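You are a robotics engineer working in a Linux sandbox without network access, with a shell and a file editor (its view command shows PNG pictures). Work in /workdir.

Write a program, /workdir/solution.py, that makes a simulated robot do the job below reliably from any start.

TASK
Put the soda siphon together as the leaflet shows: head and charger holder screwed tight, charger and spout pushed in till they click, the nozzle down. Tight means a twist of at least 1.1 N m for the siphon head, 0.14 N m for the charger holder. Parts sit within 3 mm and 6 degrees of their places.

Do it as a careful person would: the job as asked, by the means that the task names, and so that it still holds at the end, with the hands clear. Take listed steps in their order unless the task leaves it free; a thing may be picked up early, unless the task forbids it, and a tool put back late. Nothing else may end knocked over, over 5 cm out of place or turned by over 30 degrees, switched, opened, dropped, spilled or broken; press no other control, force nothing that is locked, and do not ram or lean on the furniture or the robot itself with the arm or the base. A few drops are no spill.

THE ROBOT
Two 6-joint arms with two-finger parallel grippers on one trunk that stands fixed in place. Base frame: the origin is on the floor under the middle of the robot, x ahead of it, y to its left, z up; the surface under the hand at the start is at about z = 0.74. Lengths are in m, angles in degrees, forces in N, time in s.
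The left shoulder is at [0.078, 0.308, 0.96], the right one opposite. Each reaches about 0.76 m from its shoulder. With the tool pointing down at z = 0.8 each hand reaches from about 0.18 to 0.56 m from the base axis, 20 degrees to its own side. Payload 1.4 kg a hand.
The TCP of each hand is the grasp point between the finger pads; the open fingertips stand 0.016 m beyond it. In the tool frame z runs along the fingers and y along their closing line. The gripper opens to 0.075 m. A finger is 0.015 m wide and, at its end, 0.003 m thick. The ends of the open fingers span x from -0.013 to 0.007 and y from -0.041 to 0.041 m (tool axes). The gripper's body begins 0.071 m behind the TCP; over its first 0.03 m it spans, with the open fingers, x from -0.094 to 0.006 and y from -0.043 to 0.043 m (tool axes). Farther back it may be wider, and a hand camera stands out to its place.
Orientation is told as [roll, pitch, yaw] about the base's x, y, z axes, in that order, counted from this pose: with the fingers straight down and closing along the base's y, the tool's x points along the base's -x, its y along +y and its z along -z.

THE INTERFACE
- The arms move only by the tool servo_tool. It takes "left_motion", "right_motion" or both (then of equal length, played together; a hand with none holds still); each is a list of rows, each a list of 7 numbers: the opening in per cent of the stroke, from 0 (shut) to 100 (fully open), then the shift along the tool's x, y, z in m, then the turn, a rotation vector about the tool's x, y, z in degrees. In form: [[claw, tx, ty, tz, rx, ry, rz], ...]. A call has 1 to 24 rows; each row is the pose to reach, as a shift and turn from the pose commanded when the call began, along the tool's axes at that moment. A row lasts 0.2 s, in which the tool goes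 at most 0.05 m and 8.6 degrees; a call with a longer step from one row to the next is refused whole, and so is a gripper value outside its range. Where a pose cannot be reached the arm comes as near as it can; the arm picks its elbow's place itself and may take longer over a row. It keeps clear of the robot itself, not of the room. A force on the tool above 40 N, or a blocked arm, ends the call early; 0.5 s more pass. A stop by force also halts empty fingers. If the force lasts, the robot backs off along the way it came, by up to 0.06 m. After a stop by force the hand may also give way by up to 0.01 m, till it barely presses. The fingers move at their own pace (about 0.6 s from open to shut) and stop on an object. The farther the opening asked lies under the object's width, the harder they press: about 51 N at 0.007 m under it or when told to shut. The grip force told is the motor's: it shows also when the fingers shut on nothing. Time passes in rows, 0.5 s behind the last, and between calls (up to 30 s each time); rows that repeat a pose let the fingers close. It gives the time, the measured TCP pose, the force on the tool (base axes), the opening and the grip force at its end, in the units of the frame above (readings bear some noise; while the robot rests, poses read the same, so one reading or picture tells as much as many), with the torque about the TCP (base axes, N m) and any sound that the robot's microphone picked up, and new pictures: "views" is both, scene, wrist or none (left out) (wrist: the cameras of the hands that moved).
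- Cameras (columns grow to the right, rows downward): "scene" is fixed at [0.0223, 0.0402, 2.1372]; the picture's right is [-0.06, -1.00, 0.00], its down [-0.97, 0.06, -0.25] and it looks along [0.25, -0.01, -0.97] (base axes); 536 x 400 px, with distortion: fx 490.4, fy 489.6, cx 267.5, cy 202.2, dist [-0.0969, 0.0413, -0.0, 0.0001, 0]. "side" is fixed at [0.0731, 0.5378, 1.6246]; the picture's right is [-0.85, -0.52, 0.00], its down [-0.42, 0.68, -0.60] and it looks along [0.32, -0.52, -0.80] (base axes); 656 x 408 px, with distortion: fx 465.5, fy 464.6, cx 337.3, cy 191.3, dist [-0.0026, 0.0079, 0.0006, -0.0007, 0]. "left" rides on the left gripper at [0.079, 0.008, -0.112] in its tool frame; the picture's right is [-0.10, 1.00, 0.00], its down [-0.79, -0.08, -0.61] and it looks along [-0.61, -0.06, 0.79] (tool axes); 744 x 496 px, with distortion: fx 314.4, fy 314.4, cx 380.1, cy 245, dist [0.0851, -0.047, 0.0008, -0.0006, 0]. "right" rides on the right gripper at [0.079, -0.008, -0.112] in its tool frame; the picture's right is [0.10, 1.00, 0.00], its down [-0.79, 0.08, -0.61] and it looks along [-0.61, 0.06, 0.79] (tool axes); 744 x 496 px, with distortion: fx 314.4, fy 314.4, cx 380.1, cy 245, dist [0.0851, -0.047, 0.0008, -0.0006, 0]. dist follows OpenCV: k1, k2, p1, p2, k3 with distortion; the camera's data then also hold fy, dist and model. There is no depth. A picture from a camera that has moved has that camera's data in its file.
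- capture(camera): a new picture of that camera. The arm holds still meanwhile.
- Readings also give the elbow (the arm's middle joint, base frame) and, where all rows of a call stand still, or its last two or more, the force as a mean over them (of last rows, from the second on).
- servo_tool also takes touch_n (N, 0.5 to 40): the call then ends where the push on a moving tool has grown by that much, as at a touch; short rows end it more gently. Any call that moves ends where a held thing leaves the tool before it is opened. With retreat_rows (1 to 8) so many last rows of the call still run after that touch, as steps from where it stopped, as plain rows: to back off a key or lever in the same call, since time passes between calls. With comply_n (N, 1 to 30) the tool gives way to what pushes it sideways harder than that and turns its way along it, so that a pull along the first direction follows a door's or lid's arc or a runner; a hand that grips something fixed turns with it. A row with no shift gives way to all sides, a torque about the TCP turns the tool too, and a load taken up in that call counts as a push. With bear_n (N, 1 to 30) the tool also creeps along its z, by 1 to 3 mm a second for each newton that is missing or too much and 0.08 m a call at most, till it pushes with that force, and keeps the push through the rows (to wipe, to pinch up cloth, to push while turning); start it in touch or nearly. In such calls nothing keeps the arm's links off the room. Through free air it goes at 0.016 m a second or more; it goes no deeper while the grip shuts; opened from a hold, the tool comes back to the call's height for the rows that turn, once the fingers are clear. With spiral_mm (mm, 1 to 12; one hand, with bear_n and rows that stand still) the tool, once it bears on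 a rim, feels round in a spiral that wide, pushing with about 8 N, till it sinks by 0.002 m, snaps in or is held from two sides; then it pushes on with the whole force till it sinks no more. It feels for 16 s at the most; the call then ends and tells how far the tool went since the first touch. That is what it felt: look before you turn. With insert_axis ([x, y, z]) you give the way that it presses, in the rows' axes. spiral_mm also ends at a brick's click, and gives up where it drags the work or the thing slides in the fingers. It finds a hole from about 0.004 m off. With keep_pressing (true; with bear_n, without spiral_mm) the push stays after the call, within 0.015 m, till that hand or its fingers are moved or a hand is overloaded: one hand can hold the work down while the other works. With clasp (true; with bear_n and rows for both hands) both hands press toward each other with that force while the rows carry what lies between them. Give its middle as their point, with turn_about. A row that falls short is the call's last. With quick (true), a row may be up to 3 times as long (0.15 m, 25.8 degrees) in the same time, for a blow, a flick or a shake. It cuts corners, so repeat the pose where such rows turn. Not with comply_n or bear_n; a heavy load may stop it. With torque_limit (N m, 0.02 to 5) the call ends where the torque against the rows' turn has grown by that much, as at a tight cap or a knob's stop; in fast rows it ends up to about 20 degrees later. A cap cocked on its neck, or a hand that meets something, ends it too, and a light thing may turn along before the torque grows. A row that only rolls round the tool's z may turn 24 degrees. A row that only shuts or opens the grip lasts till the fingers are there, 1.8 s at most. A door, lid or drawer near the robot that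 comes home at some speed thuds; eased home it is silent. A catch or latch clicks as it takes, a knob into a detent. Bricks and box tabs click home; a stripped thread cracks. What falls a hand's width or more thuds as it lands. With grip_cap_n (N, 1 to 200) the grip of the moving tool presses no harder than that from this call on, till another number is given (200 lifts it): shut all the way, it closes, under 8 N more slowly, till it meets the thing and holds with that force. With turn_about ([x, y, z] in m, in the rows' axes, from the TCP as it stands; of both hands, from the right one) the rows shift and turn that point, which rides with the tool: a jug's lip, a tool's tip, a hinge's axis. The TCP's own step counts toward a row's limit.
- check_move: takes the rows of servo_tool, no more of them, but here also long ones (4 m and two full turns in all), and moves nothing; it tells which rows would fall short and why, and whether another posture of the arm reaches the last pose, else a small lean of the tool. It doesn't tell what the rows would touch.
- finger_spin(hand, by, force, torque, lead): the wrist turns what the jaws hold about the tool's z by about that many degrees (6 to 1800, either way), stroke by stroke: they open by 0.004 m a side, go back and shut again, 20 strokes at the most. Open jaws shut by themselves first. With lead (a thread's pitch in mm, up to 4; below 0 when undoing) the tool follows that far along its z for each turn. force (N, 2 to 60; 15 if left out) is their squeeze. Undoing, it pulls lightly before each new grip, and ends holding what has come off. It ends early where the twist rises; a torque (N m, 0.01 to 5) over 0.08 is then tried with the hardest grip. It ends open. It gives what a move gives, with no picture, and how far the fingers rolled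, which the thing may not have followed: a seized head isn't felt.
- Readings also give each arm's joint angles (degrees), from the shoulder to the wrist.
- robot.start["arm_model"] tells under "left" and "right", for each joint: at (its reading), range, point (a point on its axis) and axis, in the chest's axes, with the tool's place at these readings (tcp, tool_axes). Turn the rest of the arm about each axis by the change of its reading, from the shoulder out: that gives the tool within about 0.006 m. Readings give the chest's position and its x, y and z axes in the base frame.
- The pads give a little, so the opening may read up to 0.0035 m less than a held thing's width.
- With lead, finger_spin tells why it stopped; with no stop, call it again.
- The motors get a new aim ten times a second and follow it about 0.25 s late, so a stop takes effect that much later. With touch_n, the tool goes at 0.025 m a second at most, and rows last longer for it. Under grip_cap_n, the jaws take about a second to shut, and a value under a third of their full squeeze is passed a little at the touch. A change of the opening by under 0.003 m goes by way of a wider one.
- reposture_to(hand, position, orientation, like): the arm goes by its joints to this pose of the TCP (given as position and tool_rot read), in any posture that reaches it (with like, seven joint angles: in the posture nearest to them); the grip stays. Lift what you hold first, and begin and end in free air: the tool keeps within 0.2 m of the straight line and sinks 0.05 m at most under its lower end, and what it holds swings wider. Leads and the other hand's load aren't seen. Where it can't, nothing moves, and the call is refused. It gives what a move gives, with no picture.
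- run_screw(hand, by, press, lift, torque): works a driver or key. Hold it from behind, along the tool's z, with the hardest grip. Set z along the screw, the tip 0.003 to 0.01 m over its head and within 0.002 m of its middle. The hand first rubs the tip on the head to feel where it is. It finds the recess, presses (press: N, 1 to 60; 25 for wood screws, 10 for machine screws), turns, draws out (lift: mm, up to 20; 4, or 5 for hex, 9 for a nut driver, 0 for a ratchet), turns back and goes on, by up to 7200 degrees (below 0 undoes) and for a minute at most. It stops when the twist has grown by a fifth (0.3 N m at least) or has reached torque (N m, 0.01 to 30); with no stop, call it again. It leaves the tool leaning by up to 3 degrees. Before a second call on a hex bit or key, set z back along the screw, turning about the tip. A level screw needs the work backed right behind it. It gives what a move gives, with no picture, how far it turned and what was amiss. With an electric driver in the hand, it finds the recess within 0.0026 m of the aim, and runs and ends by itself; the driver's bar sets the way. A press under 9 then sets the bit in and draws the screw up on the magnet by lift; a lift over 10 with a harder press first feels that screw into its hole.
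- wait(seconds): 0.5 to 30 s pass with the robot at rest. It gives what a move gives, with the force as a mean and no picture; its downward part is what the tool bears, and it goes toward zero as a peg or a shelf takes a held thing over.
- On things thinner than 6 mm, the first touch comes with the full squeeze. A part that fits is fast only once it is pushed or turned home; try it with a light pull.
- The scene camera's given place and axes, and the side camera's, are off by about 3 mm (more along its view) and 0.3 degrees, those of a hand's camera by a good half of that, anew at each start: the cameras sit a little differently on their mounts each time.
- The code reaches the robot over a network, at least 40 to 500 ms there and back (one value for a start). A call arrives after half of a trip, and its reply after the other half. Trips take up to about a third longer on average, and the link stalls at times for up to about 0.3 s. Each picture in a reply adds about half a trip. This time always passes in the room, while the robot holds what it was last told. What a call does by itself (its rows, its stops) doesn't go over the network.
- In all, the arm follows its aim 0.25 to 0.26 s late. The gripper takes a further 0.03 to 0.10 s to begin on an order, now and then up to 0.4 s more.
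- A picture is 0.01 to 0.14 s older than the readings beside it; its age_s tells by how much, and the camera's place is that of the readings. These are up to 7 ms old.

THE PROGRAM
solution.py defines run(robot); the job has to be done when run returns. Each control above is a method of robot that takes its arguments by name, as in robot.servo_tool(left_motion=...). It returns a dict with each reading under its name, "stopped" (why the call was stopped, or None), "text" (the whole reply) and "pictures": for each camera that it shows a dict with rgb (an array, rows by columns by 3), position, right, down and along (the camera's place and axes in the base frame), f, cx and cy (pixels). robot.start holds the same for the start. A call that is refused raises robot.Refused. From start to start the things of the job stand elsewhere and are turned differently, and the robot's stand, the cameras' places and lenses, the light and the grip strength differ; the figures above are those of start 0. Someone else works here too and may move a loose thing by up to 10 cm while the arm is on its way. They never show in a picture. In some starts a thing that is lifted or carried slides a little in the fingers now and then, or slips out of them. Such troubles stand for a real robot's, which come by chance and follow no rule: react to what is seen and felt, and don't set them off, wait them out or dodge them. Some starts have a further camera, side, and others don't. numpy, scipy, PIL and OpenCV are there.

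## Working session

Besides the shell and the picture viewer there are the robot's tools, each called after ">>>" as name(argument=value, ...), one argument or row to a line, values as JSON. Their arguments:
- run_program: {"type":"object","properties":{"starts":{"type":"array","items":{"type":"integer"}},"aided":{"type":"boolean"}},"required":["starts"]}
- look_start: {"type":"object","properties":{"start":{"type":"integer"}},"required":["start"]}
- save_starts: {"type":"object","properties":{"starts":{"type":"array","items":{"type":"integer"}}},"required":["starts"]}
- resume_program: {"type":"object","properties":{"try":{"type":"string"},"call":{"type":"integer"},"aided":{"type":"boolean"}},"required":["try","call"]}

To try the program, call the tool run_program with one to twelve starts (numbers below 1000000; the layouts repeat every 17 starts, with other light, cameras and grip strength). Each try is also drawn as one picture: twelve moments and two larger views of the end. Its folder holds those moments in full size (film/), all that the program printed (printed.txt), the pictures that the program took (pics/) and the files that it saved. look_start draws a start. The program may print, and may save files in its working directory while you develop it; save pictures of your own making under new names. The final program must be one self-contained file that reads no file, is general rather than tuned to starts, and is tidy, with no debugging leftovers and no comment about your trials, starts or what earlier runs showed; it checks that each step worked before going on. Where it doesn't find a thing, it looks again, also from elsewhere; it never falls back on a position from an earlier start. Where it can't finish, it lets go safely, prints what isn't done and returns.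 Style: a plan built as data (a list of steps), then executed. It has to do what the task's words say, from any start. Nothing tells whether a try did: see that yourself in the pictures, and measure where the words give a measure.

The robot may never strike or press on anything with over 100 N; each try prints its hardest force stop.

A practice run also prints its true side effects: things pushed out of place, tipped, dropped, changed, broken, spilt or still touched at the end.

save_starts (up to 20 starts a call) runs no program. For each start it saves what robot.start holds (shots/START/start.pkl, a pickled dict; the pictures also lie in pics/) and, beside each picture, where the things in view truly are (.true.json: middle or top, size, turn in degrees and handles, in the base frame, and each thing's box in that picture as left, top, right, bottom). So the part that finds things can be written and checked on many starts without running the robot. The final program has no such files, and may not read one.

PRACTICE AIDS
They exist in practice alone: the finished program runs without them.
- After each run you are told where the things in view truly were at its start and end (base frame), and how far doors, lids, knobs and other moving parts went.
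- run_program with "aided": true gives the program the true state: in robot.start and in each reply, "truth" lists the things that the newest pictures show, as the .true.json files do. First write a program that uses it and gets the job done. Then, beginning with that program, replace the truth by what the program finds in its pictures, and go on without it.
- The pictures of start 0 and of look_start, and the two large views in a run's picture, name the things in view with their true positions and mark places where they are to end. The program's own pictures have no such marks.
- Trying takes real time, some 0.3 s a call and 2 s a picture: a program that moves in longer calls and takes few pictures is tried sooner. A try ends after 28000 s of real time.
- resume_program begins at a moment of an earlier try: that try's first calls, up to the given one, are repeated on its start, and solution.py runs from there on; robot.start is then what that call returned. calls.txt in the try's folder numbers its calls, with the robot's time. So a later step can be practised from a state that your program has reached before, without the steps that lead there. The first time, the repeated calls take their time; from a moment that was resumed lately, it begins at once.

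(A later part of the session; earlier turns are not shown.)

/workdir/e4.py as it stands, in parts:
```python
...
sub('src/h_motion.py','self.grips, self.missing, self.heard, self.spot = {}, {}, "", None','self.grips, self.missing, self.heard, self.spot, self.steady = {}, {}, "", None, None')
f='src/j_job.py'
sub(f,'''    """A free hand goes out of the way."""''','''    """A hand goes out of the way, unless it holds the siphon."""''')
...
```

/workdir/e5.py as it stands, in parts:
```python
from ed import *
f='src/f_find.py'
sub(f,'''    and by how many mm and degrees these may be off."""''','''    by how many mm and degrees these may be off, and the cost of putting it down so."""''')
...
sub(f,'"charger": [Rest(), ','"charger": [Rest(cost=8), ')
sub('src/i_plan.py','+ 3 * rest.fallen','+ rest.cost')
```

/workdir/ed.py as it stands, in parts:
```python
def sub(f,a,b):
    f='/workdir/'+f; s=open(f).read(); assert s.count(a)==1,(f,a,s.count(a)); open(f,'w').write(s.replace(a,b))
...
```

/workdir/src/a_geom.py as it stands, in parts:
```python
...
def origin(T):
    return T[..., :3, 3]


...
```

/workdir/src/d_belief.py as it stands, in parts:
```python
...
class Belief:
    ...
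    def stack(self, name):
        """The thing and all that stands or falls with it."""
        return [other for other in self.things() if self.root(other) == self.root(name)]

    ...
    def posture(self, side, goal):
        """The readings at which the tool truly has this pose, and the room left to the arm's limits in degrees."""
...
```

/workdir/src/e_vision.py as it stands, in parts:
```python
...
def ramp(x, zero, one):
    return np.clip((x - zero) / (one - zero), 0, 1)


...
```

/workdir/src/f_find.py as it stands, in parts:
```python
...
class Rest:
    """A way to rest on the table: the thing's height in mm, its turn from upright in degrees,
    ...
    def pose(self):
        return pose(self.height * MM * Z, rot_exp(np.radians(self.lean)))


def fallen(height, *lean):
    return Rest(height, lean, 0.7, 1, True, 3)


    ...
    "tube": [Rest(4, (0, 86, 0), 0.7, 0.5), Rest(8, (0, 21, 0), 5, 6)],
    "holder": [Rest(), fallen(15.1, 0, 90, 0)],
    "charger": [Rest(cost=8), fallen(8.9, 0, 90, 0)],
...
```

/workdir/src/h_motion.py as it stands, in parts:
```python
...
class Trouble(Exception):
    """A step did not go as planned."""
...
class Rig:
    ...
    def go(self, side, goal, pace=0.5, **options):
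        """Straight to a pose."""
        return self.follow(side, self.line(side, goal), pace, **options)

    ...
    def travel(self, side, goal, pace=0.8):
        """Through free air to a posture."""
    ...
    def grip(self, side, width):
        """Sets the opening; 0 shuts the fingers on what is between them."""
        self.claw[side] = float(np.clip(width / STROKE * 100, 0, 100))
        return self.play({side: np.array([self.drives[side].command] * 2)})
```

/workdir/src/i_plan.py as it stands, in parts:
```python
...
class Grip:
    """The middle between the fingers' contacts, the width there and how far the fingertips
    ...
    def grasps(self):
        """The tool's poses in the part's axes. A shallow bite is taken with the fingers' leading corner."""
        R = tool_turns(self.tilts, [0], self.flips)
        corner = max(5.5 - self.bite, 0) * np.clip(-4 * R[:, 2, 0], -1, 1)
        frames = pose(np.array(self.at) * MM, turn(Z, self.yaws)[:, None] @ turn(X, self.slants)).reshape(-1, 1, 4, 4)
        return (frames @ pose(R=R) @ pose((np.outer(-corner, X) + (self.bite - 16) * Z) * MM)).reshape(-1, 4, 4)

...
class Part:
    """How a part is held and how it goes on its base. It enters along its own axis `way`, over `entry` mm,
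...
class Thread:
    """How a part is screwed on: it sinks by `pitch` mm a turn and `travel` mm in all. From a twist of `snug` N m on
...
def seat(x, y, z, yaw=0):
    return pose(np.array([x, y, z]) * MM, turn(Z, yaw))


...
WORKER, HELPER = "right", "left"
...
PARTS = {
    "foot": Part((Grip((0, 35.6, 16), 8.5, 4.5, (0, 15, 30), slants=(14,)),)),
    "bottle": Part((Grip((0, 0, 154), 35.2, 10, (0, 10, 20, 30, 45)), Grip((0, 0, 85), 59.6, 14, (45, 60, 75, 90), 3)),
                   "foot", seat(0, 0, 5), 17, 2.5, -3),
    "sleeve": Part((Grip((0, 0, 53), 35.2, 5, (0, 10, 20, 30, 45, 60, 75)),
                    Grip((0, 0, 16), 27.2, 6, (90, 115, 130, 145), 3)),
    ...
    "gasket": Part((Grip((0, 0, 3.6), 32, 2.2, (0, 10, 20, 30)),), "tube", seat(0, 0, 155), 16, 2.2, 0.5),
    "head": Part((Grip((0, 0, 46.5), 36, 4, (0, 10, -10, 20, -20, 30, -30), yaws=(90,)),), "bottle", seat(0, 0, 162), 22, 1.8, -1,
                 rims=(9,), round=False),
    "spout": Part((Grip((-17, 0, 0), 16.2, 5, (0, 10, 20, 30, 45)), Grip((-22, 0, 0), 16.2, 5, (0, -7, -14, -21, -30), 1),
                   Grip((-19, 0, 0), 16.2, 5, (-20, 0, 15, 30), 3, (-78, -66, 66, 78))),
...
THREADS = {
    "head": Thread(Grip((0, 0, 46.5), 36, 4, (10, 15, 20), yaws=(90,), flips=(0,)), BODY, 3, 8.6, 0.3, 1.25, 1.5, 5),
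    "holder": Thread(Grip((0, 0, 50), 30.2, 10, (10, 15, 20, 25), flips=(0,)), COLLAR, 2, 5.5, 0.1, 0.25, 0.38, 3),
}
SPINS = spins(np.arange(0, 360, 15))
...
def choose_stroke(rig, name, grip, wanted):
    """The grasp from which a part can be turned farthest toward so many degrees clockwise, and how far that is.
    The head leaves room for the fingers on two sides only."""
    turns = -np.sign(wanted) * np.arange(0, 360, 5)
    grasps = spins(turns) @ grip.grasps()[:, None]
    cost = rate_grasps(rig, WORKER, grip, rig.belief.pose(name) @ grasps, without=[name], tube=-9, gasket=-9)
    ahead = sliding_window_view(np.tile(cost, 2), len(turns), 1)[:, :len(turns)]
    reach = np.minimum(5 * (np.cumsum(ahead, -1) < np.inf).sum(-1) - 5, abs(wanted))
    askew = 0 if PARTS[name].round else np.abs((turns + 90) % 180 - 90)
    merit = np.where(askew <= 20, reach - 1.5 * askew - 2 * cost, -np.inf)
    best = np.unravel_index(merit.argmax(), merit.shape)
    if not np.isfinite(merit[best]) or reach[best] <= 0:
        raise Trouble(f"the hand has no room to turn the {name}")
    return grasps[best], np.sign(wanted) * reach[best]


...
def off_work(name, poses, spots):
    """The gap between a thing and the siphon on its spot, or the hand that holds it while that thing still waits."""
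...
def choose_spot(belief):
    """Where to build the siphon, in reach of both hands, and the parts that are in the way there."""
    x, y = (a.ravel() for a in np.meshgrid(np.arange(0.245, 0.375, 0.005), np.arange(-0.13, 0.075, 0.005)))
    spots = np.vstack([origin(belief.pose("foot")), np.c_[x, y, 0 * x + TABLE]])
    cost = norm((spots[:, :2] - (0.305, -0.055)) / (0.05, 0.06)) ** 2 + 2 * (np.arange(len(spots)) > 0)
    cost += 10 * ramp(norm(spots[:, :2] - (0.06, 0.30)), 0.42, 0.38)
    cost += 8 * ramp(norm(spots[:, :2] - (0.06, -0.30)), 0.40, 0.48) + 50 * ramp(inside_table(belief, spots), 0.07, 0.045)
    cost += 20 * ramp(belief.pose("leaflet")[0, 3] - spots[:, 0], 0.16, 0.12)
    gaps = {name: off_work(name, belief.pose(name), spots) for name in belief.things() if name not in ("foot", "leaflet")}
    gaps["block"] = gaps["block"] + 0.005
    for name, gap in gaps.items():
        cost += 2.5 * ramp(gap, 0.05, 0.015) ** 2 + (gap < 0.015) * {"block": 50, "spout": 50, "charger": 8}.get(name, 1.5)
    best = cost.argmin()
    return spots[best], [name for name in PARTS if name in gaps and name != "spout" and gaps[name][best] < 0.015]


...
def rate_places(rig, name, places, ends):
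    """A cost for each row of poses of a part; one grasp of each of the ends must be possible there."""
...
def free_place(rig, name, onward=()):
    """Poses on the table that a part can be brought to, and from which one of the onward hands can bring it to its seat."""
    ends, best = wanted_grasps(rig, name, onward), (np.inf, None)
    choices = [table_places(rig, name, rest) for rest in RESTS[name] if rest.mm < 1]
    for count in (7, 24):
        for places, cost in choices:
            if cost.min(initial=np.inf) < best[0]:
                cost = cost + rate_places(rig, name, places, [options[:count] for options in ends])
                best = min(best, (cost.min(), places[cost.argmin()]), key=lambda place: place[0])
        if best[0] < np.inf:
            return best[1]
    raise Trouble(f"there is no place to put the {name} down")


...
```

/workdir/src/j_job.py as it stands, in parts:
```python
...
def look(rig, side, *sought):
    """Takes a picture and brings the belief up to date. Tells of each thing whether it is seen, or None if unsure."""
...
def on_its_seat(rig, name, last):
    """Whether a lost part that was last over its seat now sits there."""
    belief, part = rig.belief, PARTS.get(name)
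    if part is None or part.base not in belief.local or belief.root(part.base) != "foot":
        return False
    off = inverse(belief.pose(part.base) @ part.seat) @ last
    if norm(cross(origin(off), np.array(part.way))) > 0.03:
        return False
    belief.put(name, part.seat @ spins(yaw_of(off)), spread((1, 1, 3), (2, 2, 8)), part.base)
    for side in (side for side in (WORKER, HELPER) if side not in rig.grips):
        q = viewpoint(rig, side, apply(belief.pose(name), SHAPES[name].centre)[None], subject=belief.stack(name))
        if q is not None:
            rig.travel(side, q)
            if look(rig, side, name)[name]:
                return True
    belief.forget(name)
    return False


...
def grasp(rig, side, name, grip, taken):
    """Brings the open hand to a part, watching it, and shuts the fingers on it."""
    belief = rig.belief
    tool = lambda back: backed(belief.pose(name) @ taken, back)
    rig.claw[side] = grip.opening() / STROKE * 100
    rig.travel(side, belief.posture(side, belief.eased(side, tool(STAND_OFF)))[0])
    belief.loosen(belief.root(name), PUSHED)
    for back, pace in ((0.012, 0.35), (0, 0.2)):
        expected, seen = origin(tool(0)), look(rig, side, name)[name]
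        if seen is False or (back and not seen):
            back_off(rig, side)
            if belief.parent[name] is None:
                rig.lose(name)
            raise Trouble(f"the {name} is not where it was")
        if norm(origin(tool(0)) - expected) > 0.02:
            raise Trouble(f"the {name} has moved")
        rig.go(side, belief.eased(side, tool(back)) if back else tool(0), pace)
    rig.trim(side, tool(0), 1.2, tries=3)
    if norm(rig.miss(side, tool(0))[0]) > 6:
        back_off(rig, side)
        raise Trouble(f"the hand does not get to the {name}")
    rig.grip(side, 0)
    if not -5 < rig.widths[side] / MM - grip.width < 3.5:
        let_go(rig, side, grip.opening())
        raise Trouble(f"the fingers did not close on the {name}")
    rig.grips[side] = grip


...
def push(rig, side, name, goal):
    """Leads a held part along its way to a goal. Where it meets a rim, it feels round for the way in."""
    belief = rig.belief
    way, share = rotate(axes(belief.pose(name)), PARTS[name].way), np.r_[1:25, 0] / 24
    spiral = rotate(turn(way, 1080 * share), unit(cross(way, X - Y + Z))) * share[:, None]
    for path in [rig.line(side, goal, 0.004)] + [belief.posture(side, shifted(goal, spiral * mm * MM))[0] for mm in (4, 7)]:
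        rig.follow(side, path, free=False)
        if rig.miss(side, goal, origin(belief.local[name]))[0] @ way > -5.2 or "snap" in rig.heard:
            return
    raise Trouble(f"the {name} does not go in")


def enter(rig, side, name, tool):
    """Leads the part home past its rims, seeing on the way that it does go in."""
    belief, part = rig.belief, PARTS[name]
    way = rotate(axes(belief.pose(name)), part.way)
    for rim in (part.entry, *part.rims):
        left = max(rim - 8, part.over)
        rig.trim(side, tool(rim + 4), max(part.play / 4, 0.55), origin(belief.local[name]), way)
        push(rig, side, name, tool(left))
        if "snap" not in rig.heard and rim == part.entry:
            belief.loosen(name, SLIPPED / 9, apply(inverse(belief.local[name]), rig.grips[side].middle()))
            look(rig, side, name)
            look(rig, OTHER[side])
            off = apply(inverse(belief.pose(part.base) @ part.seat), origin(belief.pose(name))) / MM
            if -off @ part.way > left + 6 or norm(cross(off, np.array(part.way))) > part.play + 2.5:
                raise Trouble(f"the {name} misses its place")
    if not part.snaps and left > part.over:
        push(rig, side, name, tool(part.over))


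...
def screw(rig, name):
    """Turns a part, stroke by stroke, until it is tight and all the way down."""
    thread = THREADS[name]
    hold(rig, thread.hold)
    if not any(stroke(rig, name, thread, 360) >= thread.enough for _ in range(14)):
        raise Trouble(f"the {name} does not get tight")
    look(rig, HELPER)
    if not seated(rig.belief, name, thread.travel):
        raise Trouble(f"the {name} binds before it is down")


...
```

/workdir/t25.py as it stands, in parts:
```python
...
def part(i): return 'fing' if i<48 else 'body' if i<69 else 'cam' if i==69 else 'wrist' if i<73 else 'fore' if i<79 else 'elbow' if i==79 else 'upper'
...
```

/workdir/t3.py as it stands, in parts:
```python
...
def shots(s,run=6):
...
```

```bash
cd /workdir; cat dev.py pk.py lib.py ed.py; cat src/b_shapes.py; cat t44.py
```

```text
# ================================================================ development wrapper
import os, pickle, time, traceback
np.set_printoptions(precision=1, suppress=True, linewidth=200)
cv2.setNumThreads(1)
TRUE = {'siphon foot': 'foot', 'siphon bottle': 'bottle', 'neck sleeve': 'sleeve', 'riser tube': 'tube', 'head gasket': 'gasket',
        'siphon head': 'head', 'siphon spout': 'spout', 'soda charger': 'charger', 'charger holder': 'holder', 'drying block': 'block'}
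DEV = dict(calls=0, truth={}, notes=[], rig=None, log=None, keep=True)


def L(*a):
    if DEV['log'] is None: DEV['log'] = open('log.txt', 'a')
    print(*a, file=DEV['log'], flush=True)


def _call(self, name, **kw):
    reply = _call0(self, name, **kw)
    DEV['calls'] += 1
    for t in reply.get('truth') or []:
        if t['name'] in TRUE: DEV['truth'][TRUE[t['name']]] = t
    if name != 'capture':
        with open('calls.pkl', 'ab') as f: pickle.dump((DEV['calls'], name, kw, {k: v for k, v in reply.items() if k != 'pictures'}, dict(self.belief.q)), f)
        sides = [s for s in SIDES if s + '_motion' in kw or kw.get('hand') == s] or SIDES
        opts = {k: v for k, v in kw.items() if not k.endswith('_motion')}
        extra = [l for l in reply['text'].split('\n') if not l.startswith(('clock', 'left_', 'right_', 'chest', 'left joints', 'right joints'))]
        L(f" #{DEV['calls']} {reply['clock']:.0f}s {name[:5]}", *[f"{s[0]} n{len(kw.get(s + '_motion', []))} p{origin(self.belief.pose(s)) * 1000} F{np.array(reply.get(s + '_mean force', reply[s + '_force']))} T{np.round(reply[s + '_ft_torque'], 2).tolist()} w{self.widths[s] * 1000:.1f}/{reply[s + '_grip_force']:.0f}" for s in sides],
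          opts or '', reply['stopped'] or '', ' '.join(extra)[:400])
    return reply


_call0, Rig.call = Rig.call, _call


def _go(self, side, goal, *a, **kw):
    reply = _go0(self, side, goal, *a, **kw)
    t = twist_to(goal, self.belief.pose(side))
    L(f"   go miss {t[:3] * 1000} {np.degrees(norm(t[3:])):.1f}deg")
    return reply


_go0, Rig.go = Rig.go, _go


def _trim(self, side, goal, mm, point=(0, 0, 0), *a, **kw):
    c = DEV['calls']
    r = _trim0(self, side, goal, mm, point, *a, **kw)
    off, angle = self.miss(side, goal, point)
    L(f"   trim {r} in {DEV['calls'] - c} miss {off} {angle:.1f}deg")
    return r


_trim0, Rig.trim = Rig.trim, _trim


def _note(self, view, m):
    DEV['notes'].append((m.name, m.support, norm(m.z), m.outline.uv.copy() if len(m.outline.points) else None))


Eyes.note = _note


def _look(rig, side, *sought):
    DEV['notes'].clear()
    pic0 = rig.picture
    keep = []
    rig.picture = lambda s: keep.append(pic0(s)) or keep[-1]
    before = rig.belief.copy()
    try: result = _look0(rig, side, *sought)
    finally: del rig.picture
    seen = DEV['seen']
    im = cv2.resize(keep[0]['rgb'][..., ::-1], None, fx=2, fy=2)
    for n, s, z, uv in DEV['notes']:
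        if uv is not None:
            for u in uv: cv2.circle(im, tuple(np.round(2 * u + .5).astype(int).tolist()), 1, (0, 255, 0) if seen.get(n, True) else (0, 0, 255), -1)
    cv2.imwrite(f"v{DEV['calls']:03d}.jpg", im, [cv2.IMWRITE_JPEG_QUALITY, 70])
    if DEV.get('keep'): pdump((before, dict(rig.widths), rig.eyes.grey, side, {k: v for k, v in keep[0].items() if k != 'rgb'}, cv2.imencode('.jpg', keep[0]['rgb'], [cv2.IMWRITE_JPEG_QUALITY, 97])[1]), f"v{DEV['calls']:03d}.pkl")
    L(f" #{DEV['calls']} LOOK {side[0]} {','.join(f'{n}={result[n]}' for n in sought)}", ' '.join(f"{n[:4]}{'+' if seen.get(n, True) else '?' if seen[n] is None else '!'}{s:.2f}/{z:.0f}" for n, s, z, _ in DEV['notes']))
    b = rig.belief
    for n in b.things():
        if b.parent[n] in SIDES and PARTS.get(n):
            base = PARTS[n].base
            line = f"     {n} in hand {origin(b.local[n]) * 1000} ax {b.local[n][:3, 2] * 57.3}"
            if base in b.local:
                T = inverse(b.pose(base) @ PARTS[n].seat) @ b.pose(n)
                line += f" to seat {origin(T) * 1000} {degrees_between(T[:3, 2], Z):.1f}deg sd {np.sqrt(np.diag(b.doubt(n, base))) * 1000}"
                if n in DEV['truth'] and base in DEV['truth']:
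                    e = (true_centre(b, n) - true_centre(b, base) - DEV['truth'][n]['centre'] + DEV['truth'][base]['centre']) * 1000
                    line += f" ERR {e} tilt {degrees_between(b.pose(n)[:3, 2], Z):.0f}/{DEV['truth'][n]['tilt']}"
            L(line)
    return result


def _track_all(self, *a, **kw):
    DEV['seen'] = _track_all0(self, *a, **kw)
    return DEV['seen']


_track_all0, Eyes.track_all = Eyes.track_all, _track_all


def _wind(rig, name, thread, degrees):
    r = _wind0(rig, name, thread, degrees)
    t = DEV['truth'].get(name)
    L(f"   WIND {name} plan {degrees:.0f} went {r[0]:.0f} twist {r[1]:.2f} friction {rig.drives[WORKER].trail[5, 1] * 10:.2f} short {off_seat(rig.belief, name)[0]:.1f}", (t['yaw'], t['foot_top_z'][0], t['tilt']) if t else '')
    return r


_wind0, wind = wind, _wind


def _push(rig, side, name, goal):
    c = DEV['calls']
    try: return _push0(rig, side, name, goal)
    finally:
        b = rig.belief; T = inverse(b.pose(PARTS[name].base) @ PARTS[name].seat) @ b.pose(name)
        L(f"   PUSH {name} calls {DEV['calls'] - c} miss {rig.miss(side, goal, origin(b.local[name]))[0]} to seat {origin(T) * 1000}")


_push0, push = push, _push


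def _take(rig, name, c):
    L(f"   TAKE {name} {c.side} cost {c.cost:.1f} grip {c.grip.at} tilt {degrees_between(c.grasp[:3, 2], -Z):.0f} up {c.grasp[2, 0]:.1f}")
    return _take0(rig, name, c)


_take0, take = take, _take
_look0, look = look, _look


def true_centre(b, n):
    return apply(b.pose(n), np.array({'head': (19.5e-3, 12.8e-3, .034), 'spout': (-.0155, 0, -.0095)}.get(n, SHAPES[n].centre)))


def dump(rig):
    b = rig.belief
    for n in b.things():
        if n == 'leaflet': continue
        t = DEV['truth'].get(n)
        if b.parent[n] or n == 'foot':
            L(f"    {n} on {b.parent[n]} {origin(b.local[n]) * 1000} tilt {degrees_between(b.local[n][:3, 2], Z):.1f} yaw {np.degrees(np.arctan2(*b.pose(n)[1::-1, 0])):.0f}",
              f"true {t['centre']} z{t['foot_top_z']} tilt {t['tilt']} yaw {t['yaw']}" if t else '')


def save(rig, tag, i):
    state = {k: v for k, v in vars(rig).items() if k not in ('robot', 'reply')}
    pdump((state, DEV['calls'], DEV['truth'], i), f'state{tag}.pkl')


def restore(robot, path):
    state, DEV['calls'], DEV['truth'], i = pload(path)
    rig = Rig.__new__(Rig)
    vars(rig).update(state, robot=robot, reply=robot.start)
    known = [BODY, COLLAR] + [g for p in PARTS.values() for g in p.grips] + [t.grip for t in THREADS.values()]
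    rig.grips = {s: min(known, key=lambda k: (k != g, k.at != g.at)) for s, g in rig.grips.items()}
    return rig, i


def attempt(rig, action, arguments):
    for k in range(TRIES):
        try:
            tidy_up(rig, arguments)
            action(rig, *arguments)
            return True
        except Trouble as trouble:
            where = traceback.extract_tb(trouble.__traceback__)
            L(f"!! TROUBLE after call {DEV['calls']}: {trouble} <", ' '.join(f.name for f in where[1:] if f.name[0] != '_'))
            dump(rig)
            save(rig, f"{DEV['step']}_{DEV['calls']}", DEV['step'])
            print(f"#{DEV['calls']} {trouble}")
    return False


def run(robot):
    t0 = time.time()
    rig, first = restore(robot, RESUME) if RESUME else (Rig(robot), 0)
    for i, (_, action, *arguments) in list(enumerate(PLAN))[first:]:
        L(f"== step {i} {action.__name__} {arguments} after call {DEV['calls']} real {time.time() - t0:.0f}s cpu {time.process_time():.0f}")
        DEV['step'] = i
        save(rig, i, i)
        try: ok = attempt(rig, action, arguments)
        except Exception as e:
            L(traceback.format_exc()); print('CRASH', i, action.__name__, arguments, repr(e)); dump(rig); return
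        dump(rig)
        if not ok:
            L('== FAILED'); print('FAILED', i, action.__name__, arguments); return
    L(f"== end after call {DEV['calls']} real {time.time() - t0:.0f}s"); save(rig, len(PLAN), len(PLAN))


class _P(pickle.Pickler):
    def persistent_id(self, o):
        if isinstance(o, type) and globals().get(o.__name__) is o and o.__module__ == Rig.__module__: return o.__name__


class _U(pickle.Unpickler):
    def persistent_load(self, n): return globals()[n]


def pdump(o, path):
    with open(path, 'wb') as f: _P(f, 2).dump(o)


def pload(path):
    with open(path, 'rb') as f: o = _U(f).load()
    for x in o:
        b = x.get('belief') if isinstance(x, dict) else x
        if isinstance(b, Belief) and not hasattr(b, 'barred'): b.barred = []
    return o
import os; os.environ['OMP_NUM_THREADS']='1'; os.environ['OPENBLAS_NUM_THREADS']='1'
import glob,pickle,time
for _f in sorted(glob.glob('/workdir/src/[a-y]_*.py')): exec(compile(open(_f).read(),_f,'exec'))
from dv import *
exec(open('/workdir/pk.py').read())
np.set_printoptions(precision=2,suppress=True,linewidth=200)
cv2.setNumThreads(1)
NAMES={'siphon foot':'foot','siphon bottle':'bottle','neck sleeve':'sleeve','riser tube':'tube','head gasket':'gasket','siphon head':'head','siphon spout':'spout','soda charger':'charger','charger holder':'holder','drying block':'block','leaflet':'leaflet'}
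def state(d,i):
    s,_,tr,_=pload(f'/workdir/runs/{d}/state{i}.pkl'); rig=Rig.__new__(Rig); vars(rig).update(s); return rig
fmt=lambda a:' '.join('  .' if not np.isfinite(x) else f'{x:3.0f}' for x in a)
import json
def captures(d):
    """call number -> (side, picture, q)"""
    ns=[int(l.split()[0]) for l in open(f'/workdir/runs/{d}/calls.txt') if 'capture' in l]
    fs=[f for f in sorted(glob.glob(f'/workdir/runs/{d}/pics/*.png'),key=lambda f:int(os.path.basename(f).split('_')[0])) if not os.path.basename(f).startswith('000')]
    C=calls(d); return ns,fs,C
def shot(rig,f,C,n):
    side=f.split('_')[-1][:-4]; p=json.load(open(f[:-4]+'.json')); p['rgb']=cv2.imread(f)[...,::-1].copy(); s=Shot(rig.eyes,side,p); s.q=[c for c in C if c[0]<n][-1][4]; return s
def sub(f,a,b):
    f='/workdir/'+f; s=open(f).read(); assert s.count(a)==1,(f,a,s.count(a)); open(f,'w').write(s.replace(a,b))
def between(f,a,b,new):
    f='/workdir/'+f; s=open(f).read(); i=s.index(a); j=s.index(b,i+1) if b else len(s); open(f,'w').write(s[:i]+new+s[j:])

SURFACES = ("none", "hand", "black", "black top", "red", "chrome", "white", "white top", "blue",
            "orange", "gold", "gold top", "wood", "hole", "paper")


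def rod(a, b, radius, surface):
    length = norm(np.subtract(b, a))
    return Lathe([(0, 0, ""), (radius, 0, surface), (radius, length, surface), (0, length, surface)],
                 a, np.subtract(b, a))


SHAPES = {
    "foot": Shape(Lathe([(0, 0, ""), (44.9, 0, "black"), (44.9, 4.8, "black"), (35.5, 21.8, "black"),
                         (32.5, 21.8, "black top"), (32.5, 5, "black"), (0, 5, "black top")])),
    "bottle": Shape(Lathe([(0, 0, ""), (26.5, 0, "red"), (29.8, 4, "red"), (29.8, 117, "red"), (28.4, 121.4, "red"),
                           (17.6, 142.7, "red"), (17.6, 165, "chrome"), (14.3, 165, "red"), (14.3, 140, "chrome"),
                           (0, 140, "chrome")])),
    "sleeve": Shape(Lathe([(9.2, 0, ""), (12, 0, "white"), (13.6, 4, "white"), (13.6, 50, "white"), (17.6, 50, "white"),
                           (17.6, 56, "white"), (10.7, 56, "white top"), (9.2, 54, "white top"), (9.2, 0, "white")])),
    "tube": Shape(Lathe([(0, 0, ""), (4, 0, "blue"), (4, 138.5, "blue"), (9, 144.3, "blue"), (9, 150, "blue"),
                         (14.8, 150, "blue"), (14.8, 155, "blue"), (5.3, 155, "blue"), (5.3, 169, "blue"),
                         (4, 171, "blue"), (2.8, 171, "blue"), (0, 171, "hole")])),
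    "gasket": Shape(Lathe([(6.2, 0, ""), (16, 0, "orange"), (16, 6.5, "orange"), (6.2, 6.5, "orange"),
                           (6.2, 0, "orange")])),
    "head": Shape(Lathe([(0, 0, ""), (24, 0, "chrome"), (24, 3, "chrome"), (24.8, 3, "black"), (24.8, 19.8, "black"),
                         (24, 19.8, "black"), (24.5, 22.7, "chrome"), (18, 32, "chrome"),
                         (18, 51, "chrome"), (12, 57.2, "chrome"), (0, 57.2, "chrome")]),
                  Lathe([(0, 10, ""), (9.3, 10, "chrome"), (9.3, 32.3, "chrome"), (5, 32.3, "chrome"), (5, 20, "hole"),
                         (0, 20, "hole")], (0, 0, 45), -Y),
                  Lathe([(0, 27, ""), (13.1, 27, "chrome"), (13.1, 42.2, "chrome"), (10.1, 42.2, "chrome"), (10.1, 53, "gold"),
                         (8.8, 54.4, "gold top"), (6, 54.4, "gold top"), (6, 44, "gold"), (0, 44, "gold")], (52, 0, 0)),
                  rod((0, 3, 58), (0, 23, 63.8), 4.1, "black"), rod((0, 23, 63.8), (0, 41, 49), 4.1, "black"),
                  rod((0, 40.4, 51), (0, 47, 21), 4.1, "black"),
                  blanks=[Hull(box((12, 40), (-5, 5), (31, 41)), "chrome")]),
    "spout": Shape(Lathe([(0, -28, ""), (8.1, -28, "black"), (8.1, 0, "black"), (4.6, 0, "black"), (4.6, 10.2, "black"),
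                          (3.7, 12, "black"), (0, 12, "black")], axis=X),
                   Lathe([(0, -26.5, ""), (2.7, -25.5, "black"), (4, -5, "black"), (7.3, -5, "black"), (7.3, 5, "black"),
                          (5.1, 7, "black"), (0, 7, "black")], (-35.7, 0, 0))),
    "charger": Shape(Lathe([(0, 0, ""), (4, 0, "gold"), (4, 8.7, "gold"), (8.9, 21, "gold"), (8.9, 57, "gold"),
                            (6.9, 62.5, "gold"), (0, 65.5, "gold")])),
    "holder": Shape(Lathe([(0, 0, ""), (14.2, 0, "black"), (14.2, 34.5, "black"), (15.1, 37, "black"),
                           (15.1, 61.5, "black"), (10.9, 72, "black"), (0, 73, "black")])),
    "block": Shape(Hull(box((-75, 75), (-35, 35), (0, 40)), "wood")),
    "leaflet": Shape(blanks=[Hull(box((0, 170), (-212, 212), (0,)) + box((165,), (-212, 212), (255,)), "paper")]),
}

FINGER = ([(5.5, 0, 16), (-6, 0, 16), (5.5, 2.3, 16), (-6, 2.3, 16), (-11, 0, 8), (5, 0, -8), (5, 8.3, -8),
           (-22, 0, -8), (-22, 4, -8)],
          [(5, 0, -8), (5, 8.3, -8), (-22, 0, -8), (-22, 4, -8), (5, 24.5, -50), (5, 3, -50), (-58, 0, -50),
           (-58, 10, -50)],
          box((5, -94), (2, 25.5), (-50, -68)))


def hand_shape(side, width):
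    """The gripper in its tool frame at this opening."""
    half, flip = width / 2 / MM, 1 if side == "right" else -1
    fingers = [[Hull([(x, sign * (half + y), z) for x, y, z in corners], "hand") for corners in FINGER]
               for sign in (-1, 1)]
    slide = Hull(box((4, -40), (-flip * (half + 25), flip * (36 - half)), (-59, -70)), "hand")
    body = Hull(box((2, -94), (-45, 43), (-69, -101)), "hand")
    wrist = Lathe([(0, -170, ""), (31, -170, "hand"), (31, -90, "hand"), (0, -90, "hand")], (-44, 0, 0))
    return Shape(*fingers[0][:2], *fingers[1][:2], blanks=(fingers[0][2], fingers[1][2], slide, body, wrist))

from lib import *
S=SHAPES['head']; P=np.vstack([s.rim_points() for s in S.solids])/MM; H=ConvexHull(P)
def topple(com,n):
    # descend the height of the centre of mass over directions
    d=unit(n); h=lambda d:((P-com)@d.T).max(0)
    for step in np.r_[[.02]*150,[.005]*40,[.001]*30]:
        c=unit(d+step*np.random.randn(40,3)); k=h(c).argmin()
        if h(c)[k]<h(d[None])[0]: d=c[k]
    return d,h(d[None])[0]
np.random.seed(0)
for com in ((8,2,33),(12,2,36),(5,1,30)):
    R=[topple(np.array(com),np.random.randn(3)) for _ in range(250)]; G=[]
    for d,h in R:
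        for g in G:
            if degrees_between(g[0],d)<7: g[2]+=1; break
        else: G.append([d,h,1])
    print(com)
    for d,h,k in sorted(G,key=lambda g:-g[2]):
        if k>2: print('  down',d,'tilt',f'{degrees_between(d,-Z):.0f} com h {h:.1f} share {k/2.5:.0f}% origin h {(P@d).max():.1f} box centre h {(P@d).max()-np.array([19.5,12.8,34])@d:.1f}', 'lean',np.degrees(rot_log(rot_exp(unit(cross(d,-Z))*np.radians(degrees_between(d,-Z))))).round())
```

```bash
cd /workdir; cp -r src bak/src_c8; cat > p1.py <<'EOF'
from ed import *
sub('src/i_plan.py','''"head": Thread(Grip((0, 0, 46.5), 36, 4, (10, 15, 20), yaws=(90,), flips=(0,))''','''"head": Thread(Grip((0, 0, 46.5), 36, 4, (10, 5, 15, 20), yaws=(90,), flips=(0,))''')
sub('src/i_plan.py','reach - 1.5 * askew','reach - 0.7 * askew')
sub('src/i_plan.py','''    gaps = {name: off_work(name, belief.pose(name), spots)''','''    turns = pose(spots)[:, None] @ SPINS[::2] @ PARTS["bottle"].seat @ PARTS["head"].seat @ THREADS["head"].grip.grasps()[0]
    cost += 8 * ramp((belief.posture(WORKER, turns)[1] > 2).sum(1), 8, 5)
    gaps = {name: off_work(name, belief.pose(name), spots)''')
sub('src/j_job.py','for _ in range(14)','for _ in range(30)')
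sub('src/j_job.py','''@ way > -5.2 or "snap" in rig.heard:
            return
    raise Trouble(f"the {name} does not go in")''','''@ way > -6 or "snap" in rig.heard:
            return
    if not PARTS[name].snaps:
        raise Trouble(f"the {name} does not go in")
    rig.go(side, goal, 0.2, free=False)''')
sub('src/j_job.py','> left + 6 or norm','> left + 6 + part.snaps or norm')
sub('src/j_job.py','''        expected, seen = origin(tool(0)), look(rig, side, name)[name]
        if seen is False or (back and not seen):''','''        expected, seen = origin(tool(0)), look(rig, side, name)
        if seen[name] is False or (back and not any(seen[other] for other in belief.stack(name))):''')
sub('src/j_job.py','''        if q is not None:
            rig.travel(side, q)
            shots.append''','''        if q is not None:
            rig.claw[side] = rig.claw[side] if side in rig.grips else 100.0
            rig.travel(side, q)
            shots.append''')
sub('src/i_plan.py','''    "head": Part((Grip((0, 0, 46.5), 36, 4, (0, 10, -10, 20, -20, 30, -30), yaws=(90,)),), "bottle", seat(0, 0, 162), 22, 1.8, -1,
                 rims=(9,), round=False),''','''    "head": Part((Grip((0, 0, 46.5), 36, 4, (0, 10, -10, 20, -20, 30, -30), yaws=(90,)),
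                  Grip((0, 0, 12), 49.6, 7, (45, 60, 75, 90, 110), 9, yaws=tuple(range(0, 360, 15)))),
                 "bottle", seat(0, 0, 162), 22, 1.8, -1, rims=(9,), round=False),''')
sub('src/i_plan.py','''                cost = cost + rate_places(rig, name, places, [options[:count] for options in ends])''','''                from_above = [[o for o in options if (places[0, 0] @ o[3])[2, 2] < -0.25][:count] for options in ends]
                cost = cost + rate_places(rig, name, places, from_above)''')
sub('src/f_find.py','''    "holder": [Rest(), fallen(15.1''','''    "head": [Rest(), fallen(23, 72, 25, 0), fallen(60.2, 151, 65, 0), fallen(28, -27, -99, 0), fallen(28, 27, -99, 0),
             fallen(47.4, -86, 53, 0), fallen(18.6, -41, 32, 0), fallen(64.2, -117, 71, 0), fallen(13, 9, 33, 0),
             fallen(13, -9, 33, 0), fallen(16.6, 32, 32, 0)],
    "holder": [Rest(), fallen(15.1''')
EOF
PYTHONPATH=. python3 p1.py; python3 t44.py; grep -n "def stack" -A8 src/d_belief.py; sed -n 60,259p src/e_vision.py
```

```text
(8, 2, 33)
  down [ 0.32 -0.92 -0.23] tilt 77 com h 29.9 share 19% origin h 23.0 box centre h 36.3 lean [72. 25.  0.]
  down [ 0.1  -0.24  0.97] tilt 165 com h 28.0 share 16% origin h 60.2 box centre h 28.4 lean [151.  65.   0.]
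  down [-0.94  0.25  0.22] tilt 103 com h 27.9 share 13% origin h 28.0 box centre h 35.8 lean [-27. -99.  -0.]
  down [0.51 0.84 0.18] tilt 101 com h 35.5 share 12% origin h 47.4 box centre h 20.3 lean [-86.  53.  -0.]
  down [ 0.48  0.62 -0.62] tilt 52 com h 34.0 share 11% origin h 18.6 box centre h 22.4 lean [-41.  32.   0.]
  down [-0.94 -0.25  0.22] tilt 103 com h 28.9 share 11% origin h 28.0 box centre h 42.3 lean [ 27. -99.  -0.]
  down [ 0. -0. -1.] tilt 0 com h 33.0 share 6% origin h 0.0 box centre h 34.0 lean [0. 0. 0.]
  down [0.35 0.58 0.73] tilt 137 com h 36.0 share 4% origin h 64.2 box centre h 24.9 lean [-117.   71.   -0.]
  down [ 0.54 -0.15 -0.83] tilt 34 com h 36.3 share 2% origin h 13.0 box centre h 32.4 lean [ 9. 33.  0.]
  down [ 0.51 -0.51 -0.7 ] tilt 46 com h 36.6 share 2% origin h 16.6 box centre h 36.9 lean [32. 32.  0.]
  down [-0.71 -0.19  0.68] tilt 133 com h 31.0 share 2% origin h 47.5 box centre h 40.5 lean [  34. -129.   -0.]
(12, 2, 36)
  down [ 0.1  -0.24  0.97] tilt 165 com h 24.6 share 23% origin h 60.2 box centre h 28.4 lean [151.  65.   0.]
  down [ 0.32 -0.92 -0.23] tilt 77 com h 29.3 share 17% origin h 23.0 box centre h 36.3 lean [72. 25.  0.]
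  down [-0.92  0.33  0.22] tilt 103 com h 30.9 share 15% origin h 28.5 box centre h 34.7 lean [-35. -97.  -0.]
  down [0.51 0.84 0.18] tilt 101 com h 32.9 share 14% origin h 47.4 box centre h 20.3 lean [-86.  53.  -0.]
  down [ 0.48  0.62 -0.62] tilt 52 com h 33.9 share 11% origin h 18.6 box centre h 22.4 lean [-41.  32.   0.]
  down [-0.  0. -1.] tilt 0 com h 36.0 share 8% origin h 0.0 box centre h 34.0 lean [-0. -0.  0.]
  down [-0.94 -0.25  0.22] tilt 103 com h 32.0 share 8% origin h 28.0 box centre h 42.3 lean [ 27. -99.  -0.]
  down [ 0.54 -0.15 -0.83] tilt 34 com h 36.6 share 2% origin h 13.0 box centre h 32.4 lean [ 9. 33.  0.]
  down [ 0.54  0.15 -0.83] tilt 34 com h 36.0 share 1% origin h 13.0 box centre h 28.7 lean [-9. 33.  0.]
(5, 1, 30)
  down [ 0.32 -0.92 -0.23] tilt 77 com h 29.2 share 18% origin h 23.0 box centre h 36.3 lean [72. 25.  0.]
  down [-0.94  0.25  0.22] tilt 103 com h 26.0 share 18% origin h 28.0 box centre h 35.8 lean [-27. -99.  -0.]
  down [ 0. -0. -1.] tilt 0 com h 30.0 share 15% origin h 0.0 box centre h 34.0 lean [0. 0. 0.]
  down [-0.94 -0.25  0.22] tilt 103 com h 26.5 share 13% origin h 28.0 box centre h 42.3 lean [ 27. -99.  -0.]
  down [ 0.1  -0.24  0.97] tilt 165 com h 30.9 share 10% origin h 60.2 box centre h 28.4 lean [151.  65.   0.]
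  down [ 0.48  0.62 -0.62] tilt 52 com h 34.2 share 8% origin h 18.6 box centre h 22.4 lean [-41.  32.   0.]
  down [0.51 0.84 0.18] tilt 101 com h 38.4 share 8% origin h 47.4 box centre h 20.3 lean [-86.  53.  -0.]
  down [0.35 0.58 0.73] tilt 137 com h 39.9 share 4% origin h 64.2 box centre h 24.9 lean [-117.   71.   -0.]
  down [ 0.54  0.15 -0.83] tilt 34 com h 35.0 share 2% origin h 13.0 box centre h 28.7 lean [-9. 33.  0.]
  down [-0.35 -0.22  0.91] tilt 155 com h 31.7 share 2% origin h 57.0 box centre h 35.8 lean [  82. -132.   -0.]
  down [ 0.51 -0.51 -0.7 ] tilt 46 com h 35.5 share 1% origin h 16.6 box centre h 36.9 lean [32. 32. -0.]
57:    def stack(self, name):
58-        """The thing and all that stands or falls with it."""
59-        return [other for other in self.things() if self.root(other) == self.root(name)]
60-
61-    def load(self, side):
62-        return next((name for name in self.things() if self.parent[name] == side), None)
63-
64-    def copy(self):
65-        other = copy.copy(self)
        """Each pixel's edge strength times the cosine and the sine of twice its direction."""
        if "edges" not in self.maps:
            tone = cv2.GaussianBlur(np.sqrt(self.image + 0.05), (0, 0), 0.8)
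            gx, gy = cv2.Sobel(tone, -1, 1, 0, scale=0.125), cv2.Sobel(tone, -1, 0, 1, scale=0.125)
            xx, yy, xy = (cv2.transform(a * b, np.ones((1, 3))) for a, b in ((gx, gx), (gy, gy), (gx, gy)))
            size = np.sqrt(xx + yy) + 1e-6
            gain = 1 / (size * (size + 0.014))
            self.maps["edges"] = ((xx - yy) * gain, 2 * xy * gain)
        return self.maps["edges"]

    def suits(self, outline, fetch):
        """How well the colours on both sides suit each point of an outline; fetch(map, points, side) reads a map."""
        result = None
        for a, b in set(zip(outline.inner, outline.outer)):
            chosen, weight = np.flatnonzero((outline.inner == a) & (outline.outer == b)), np.float32(1)
            for own, far, side in ((PALETTE[a], PALETTE[b], -1), (PALETTE[b], PALETTE[a], 1)):
                if own in COLOURS:
                    weight = weight * (0.2 + 0.8 * fetch(self.colour(own), chosen, side))
                elif own == "none" and far in COLOURS and far != "white":
                    weight = weight * (1 - 0.3 * fetch(self.colour(far), chosen, side))
            if np.ndim(weight):
                result = np.ones((len(outline.uv),) + weight.shape[1:], np.float32) if result is None else result
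                result[chosen] = weight
        return 1 if result is None else result


def scenery(belief, widths, camera, without=()):
    """All known shapes with their poses in a camera's axes."""
    back = inverse(belief.pose(camera))
    shapes = {name: SHAPES[name] for name in belief.things()}
    shapes.update({side: hand_shape(side, round(widths[side], 4)) for side in SIDES})
    return {name: (shape, back @ belief.pose(name)) for name, shape in shapes.items() if name not in without}


def cast(scene, rays):
    """Distance, surface and the number in the scene of what each ray from the camera meets first."""
    depth, surface, number = np.full(len(rays), np.inf), np.zeros(len(rays), int), np.full(len(rays), -1)
    for i, (shape, T) in enumerate(scene):
        d, s = shape.cast(T, rays)
        nearer = d < depth
        depth[nearer], surface[nearer], number[nearer] = d[nearer], s[nearer], i
    return depth, surface, number


class Outline:
    """The visible edges of a shape whose pose T is given in the camera's axes."""

    def __init__(self, shape, T, lens, others, count=150):
        self.lens, self.points, self.share = lens, np.zeros((0, 3)), 0.0
        distance = max(norm(apply(T, shape.centre)), 0.06)
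        spacing = max(2.2 * distance / lens.f[0], shape.radius / 50)
        points, tangents = shape.edges(origin(inverse(T)), spacing)
        seen, along = apply(T, points), tangents @ axes(T).T
        across = cross(unit(seen), along)
        keep = lens.inside(lens.pixels(seen), 4) & (norm(across) > 0.1)
        if not keep.any():
            return
        length = (norm(across) * spacing * lens.f[0] / norm(seen))[keep]
        points, tangents, seen, across = points[keep], tangents[keep], seen[keep], unit(across[keep])
        aside = across * 0.25 * distance / lens.f[0]
        rays = unit(np.vstack([seen - aside, seen + aside]))
        depth, surface = (a.reshape(2, -1) for a in shape.cast(T, rays))
        own = (depth.max(0) > norm(seen) - MM) & (surface[0] != surface[1])
        points, tangents, seen, across = points[own], tangents[own], seen[own], across[own]
        depth, surface = depth[:, own], surface[:, own]
        wide = aside[own] * 6
        near, behind, _ = (a.reshape(2, -1) for a in cast(others, unit(np.vstack([seen - wide, seen + wide]))))
        surface = np.where((near < depth - MM) & (surface == NONE), behind, surface)
        looks = np.array(PALETTE)[surface]
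        clear = (near.min(0) > norm(seen) - 3 * MM) & ~((looks[0] == looks[1]) & (behind == HAND).any(0))
        self.share = clear.sum() / max(len(clear), 1) * keep.mean()
        self.length = length[own] @ clear
        run = np.cumsum(length[own] * clear) / max(self.length / count, 1.5)
        chosen = np.flatnonzero(np.diff(np.floor(run), prepend=0))
        self.points, self.tangents = points[chosen], tangents[chosen]
        self.inner, self.outer = surface[:, chosen]
        self.across = across[chosen] @ axes(T)
        self.place(T)

    def place(self, T):
        """Projects the same points for another pose: pixels, normals, and pixels per twist."""
        seen = apply(T, self.points)
        self.uv = self.lens.pixels(seen)
        by_shift = np.swapaxes(self.lens.pixels(seen[:, None] + 1e-5 * np.eye(3)) - self.uv[:, None], 1, 2) / 1e-5
        tangent = unit(rotate(by_shift, self.tangents @ axes(T).T))
        normal = tangent[:, ::-1] * [-1, 1]
        self.normal = normal * np.where(dot(normal, rotate(by_shift, self.across @ axes(T).T)) < 0, -1, 1)[:, None]
        self.by_twist = np.concatenate([by_shift, -by_shift @ skew(seen - origin(T))], -1)
        self.normal_by_twist = np.einsum("ni,nij->nj", self.normal, self.by_twist)


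class Match:
    """A shape fitted to a picture. The pose is prior + root @ z, so z counts standard deviations."""

    def __init__(self, view, shape, prior, cov, others):
        self.view, self.shape, self.prior, self.others = view, shape, prior, others
        values, vectors = np.linalg.eigh(cov + spread(0.3, 0.2))
        self.root = vectors * np.sqrt(values)
        self.z, self.support, self.outline = np.zeros(6), 0.0, None

    def pose(self):
        return nudged(self.prior, self.root @ self.z)

    def draw(self):
        self.outline = Outline(self.shape, self.pose(), self.view.lens, self.others)
        return len(self.outline.points) >= 12 and self.view.lens.inside(self.outline.uv).all()

    def blur(self):
        """How many pixels the prior leaves open."""
        return np.sqrt((norm(self.outline.by_twist @ self.root) ** 2).mean(0).max())

    def scan(self, reach, bends=True):
        """Tries all shifts within reach for a few changes of size and tilt, and keeps the best."""
        line, view = self.outline, self.view
        field = line.by_twist @ self.root
        mean = field.mean(0)
        still = np.linalg.svd(mean)[2][2:].T
        _, sizes, ways = np.linalg.svd(line.normal_by_twist @ self.root @ still, full_matrices=False)
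        steps = np.minimum(2.0 * sizes[:3] / np.sqrt(len(field)) / 1.3, [5, 2, 1] if bends else 0).astype(int)
        trials = np.array(list(itertools.product(*(np.arange(-n, n + 1) * 2.2 / (n + 0.3) for n in steps))))
        trials = trials[norm(trials) < 2.9] @ ways[:3] @ still.T
        offsets = np.clip(np.round(np.einsum("nij,tj->tni", field, trials)), -25, 25).astype(int)
        slack = np.abs(offsets).max()
        angle = 2 * np.arctan2(line.normal[:, 1], line.normal[:, 0]).astype(np.float32)[:, None, None]
        cos, sin = (windows(m, line.uv, reach + slack) for m in view.edges())
        response = np.maximum(cos * np.cos(angle) + sin * np.sin(angle), 0) * view.suits(
            line, lambda m, i, side: windows(m, line.uv[i] + 2 * side * line.normal[i], reach + slack))
        response = cv2.dilate(response.reshape(-1, response.shape[2]), np.ones((3, 3))).reshape(response.shape)
        patches = sliding_window_view(response, (2 * reach + 1,) * 2, axis=(1, 2))
        shifts = np.stack(np.meshgrid(*[np.arange(-reach, reach + 1)] * 2), -1) @ np.linalg.pinv(mean).T
        best = -np.inf
        for trial, offset in zip(trials, offsets + slack):
            fit = cv2.blur(patches[np.arange(len(offset)), offset[:, 1], offset[:, 0]].mean(0), (2, 2), anchor=(0, 0))
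            score = fit - dot(self.z + trial + shifts, self.z + trial + shifts) / 150
            if score.max() > best:
                best, at = score.max(), np.unravel_index(score.argmax(), score.shape)
                z, self.support = self.z + trial + shifts[at], fit[at]
        self.z = z

    def probe(self, reach):
        """The distance along each normal to the likeliest edge, and how good that edge is."""
        line, view = self.outline, self.view
        s = np.arange(-reach - 1.25, reach + 1.3, 0.5)
        path = line.uv[:, None] + s[:, None] * line.normal[:, None]
        beside = (line.normal[:, ::-1] * [-1, 1])[:, None]
        profile = sum(sample(view.image, path + k * beside) for k in (-1, 0, 1)) / 3
        step = norm(profile[:, 3:] - profile[:, :-3])
        s, path = (s[3:] + s[:-3]) / 2, (path[:, 3:] + path[:, :-3]) / 2
        angle = 2 * np.arctan2(line.normal[:, 1], line.normal[:, 0])[:, None]
        cos, sin = (sample(m, path) for m in view.edges())
        good = np.maximum(cos * np.cos(angle) + sin * np.sin(angle), 0) * view.suits(
            line, lambda m, i, side: sample(m, path[i] + 2 * side * line.normal[i, None]))
        peak = (step[:, 1:-1] >= step[:, 2:]) & (step[:, 1:-1] > step[:, :-2])
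        score = peak * good[:, 1:-1] * np.sqrt(step[:, 1:-1]) * np.exp(-0.5 * (s[1:-1] / (0.8 * reach)) ** 2)
        rows, i = np.arange(len(score)), score.argmax(1) + 1
        a, b, c = step[rows, i - 1], step[rows, i], step[rows, i + 1]
        found = score.max(1) > 0
        return np.where(found, s[i] + 0.25 * (a - c) / np.minimum(a - 2 * b + c, -1e-6), 0), found * good[rows, i]

    def settle(self, reach):
        """One round of robust least squares on the edges near the outline."""
        self.outline.place(self.pose())
        gap, good = self.probe(reach)
        J = self.outline.normal_by_twist
        A, start = J @ self.root, self.z
        trust = good * min(self.outline.length / 6, 40) / len(gap) / max(0.5, reach / 3) ** 2
        for _ in range(5):
            miss = gap - A @ (self.z - start)
            weight = trust / (1 + (miss / (reach / 3)) ** 2)
            self.z = np.linalg.solve(A.T @ (weight[:, None] * A) + np.eye(6), A.T @ (weight * (gap + A @ start)))
        self.support = float(np.mean(good * ramp(np.abs(gap - A @ (self.z - start)), 1.6, 0.6)))
        self.information, self.pull = J.T @ (weight[:, None] * J), J.T @ (weight * (gap + A @ start))

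    def find(self, guess=None, reach=70):
        """Looks near the guess, or as far around the prior as that leaves open. False if the shape is out of view."""
        if guess is not None:
            self.z = np.linalg.solve(self.root, twist_to(self.prior, guess))
        if not self.draw():
            return False
        if self.blur() > 1.2:
            self.scan(int(min(3.5 * self.blur() + 2, reach)))
        return True

    def polish(self):
        for reaches in ((4, 3), (2, 1.5, 1.5)):
            if not self.draw():
                self.support = 0.0
                return
            for reach in reaches:
                self.settle(reach)

    def evidence(self):
        """The fit as information, no surer than shapes and lenses allow."""
        T = self.pose()
        middle = apply(T, self.outline.points.mean(0))
        floor = spread(0.12 + 0.7 * norm(middle), 0.3)
        floor[:3, :3] += np.outer(middle, middle) * 0.005 ** 2
        M = carry(origin(T) - middle)
        soften = np.linalg.inv(np.eye(6) + self.information @ M @ floor @ M.T)
        return soften @ self.information, soften @ self.pull
```

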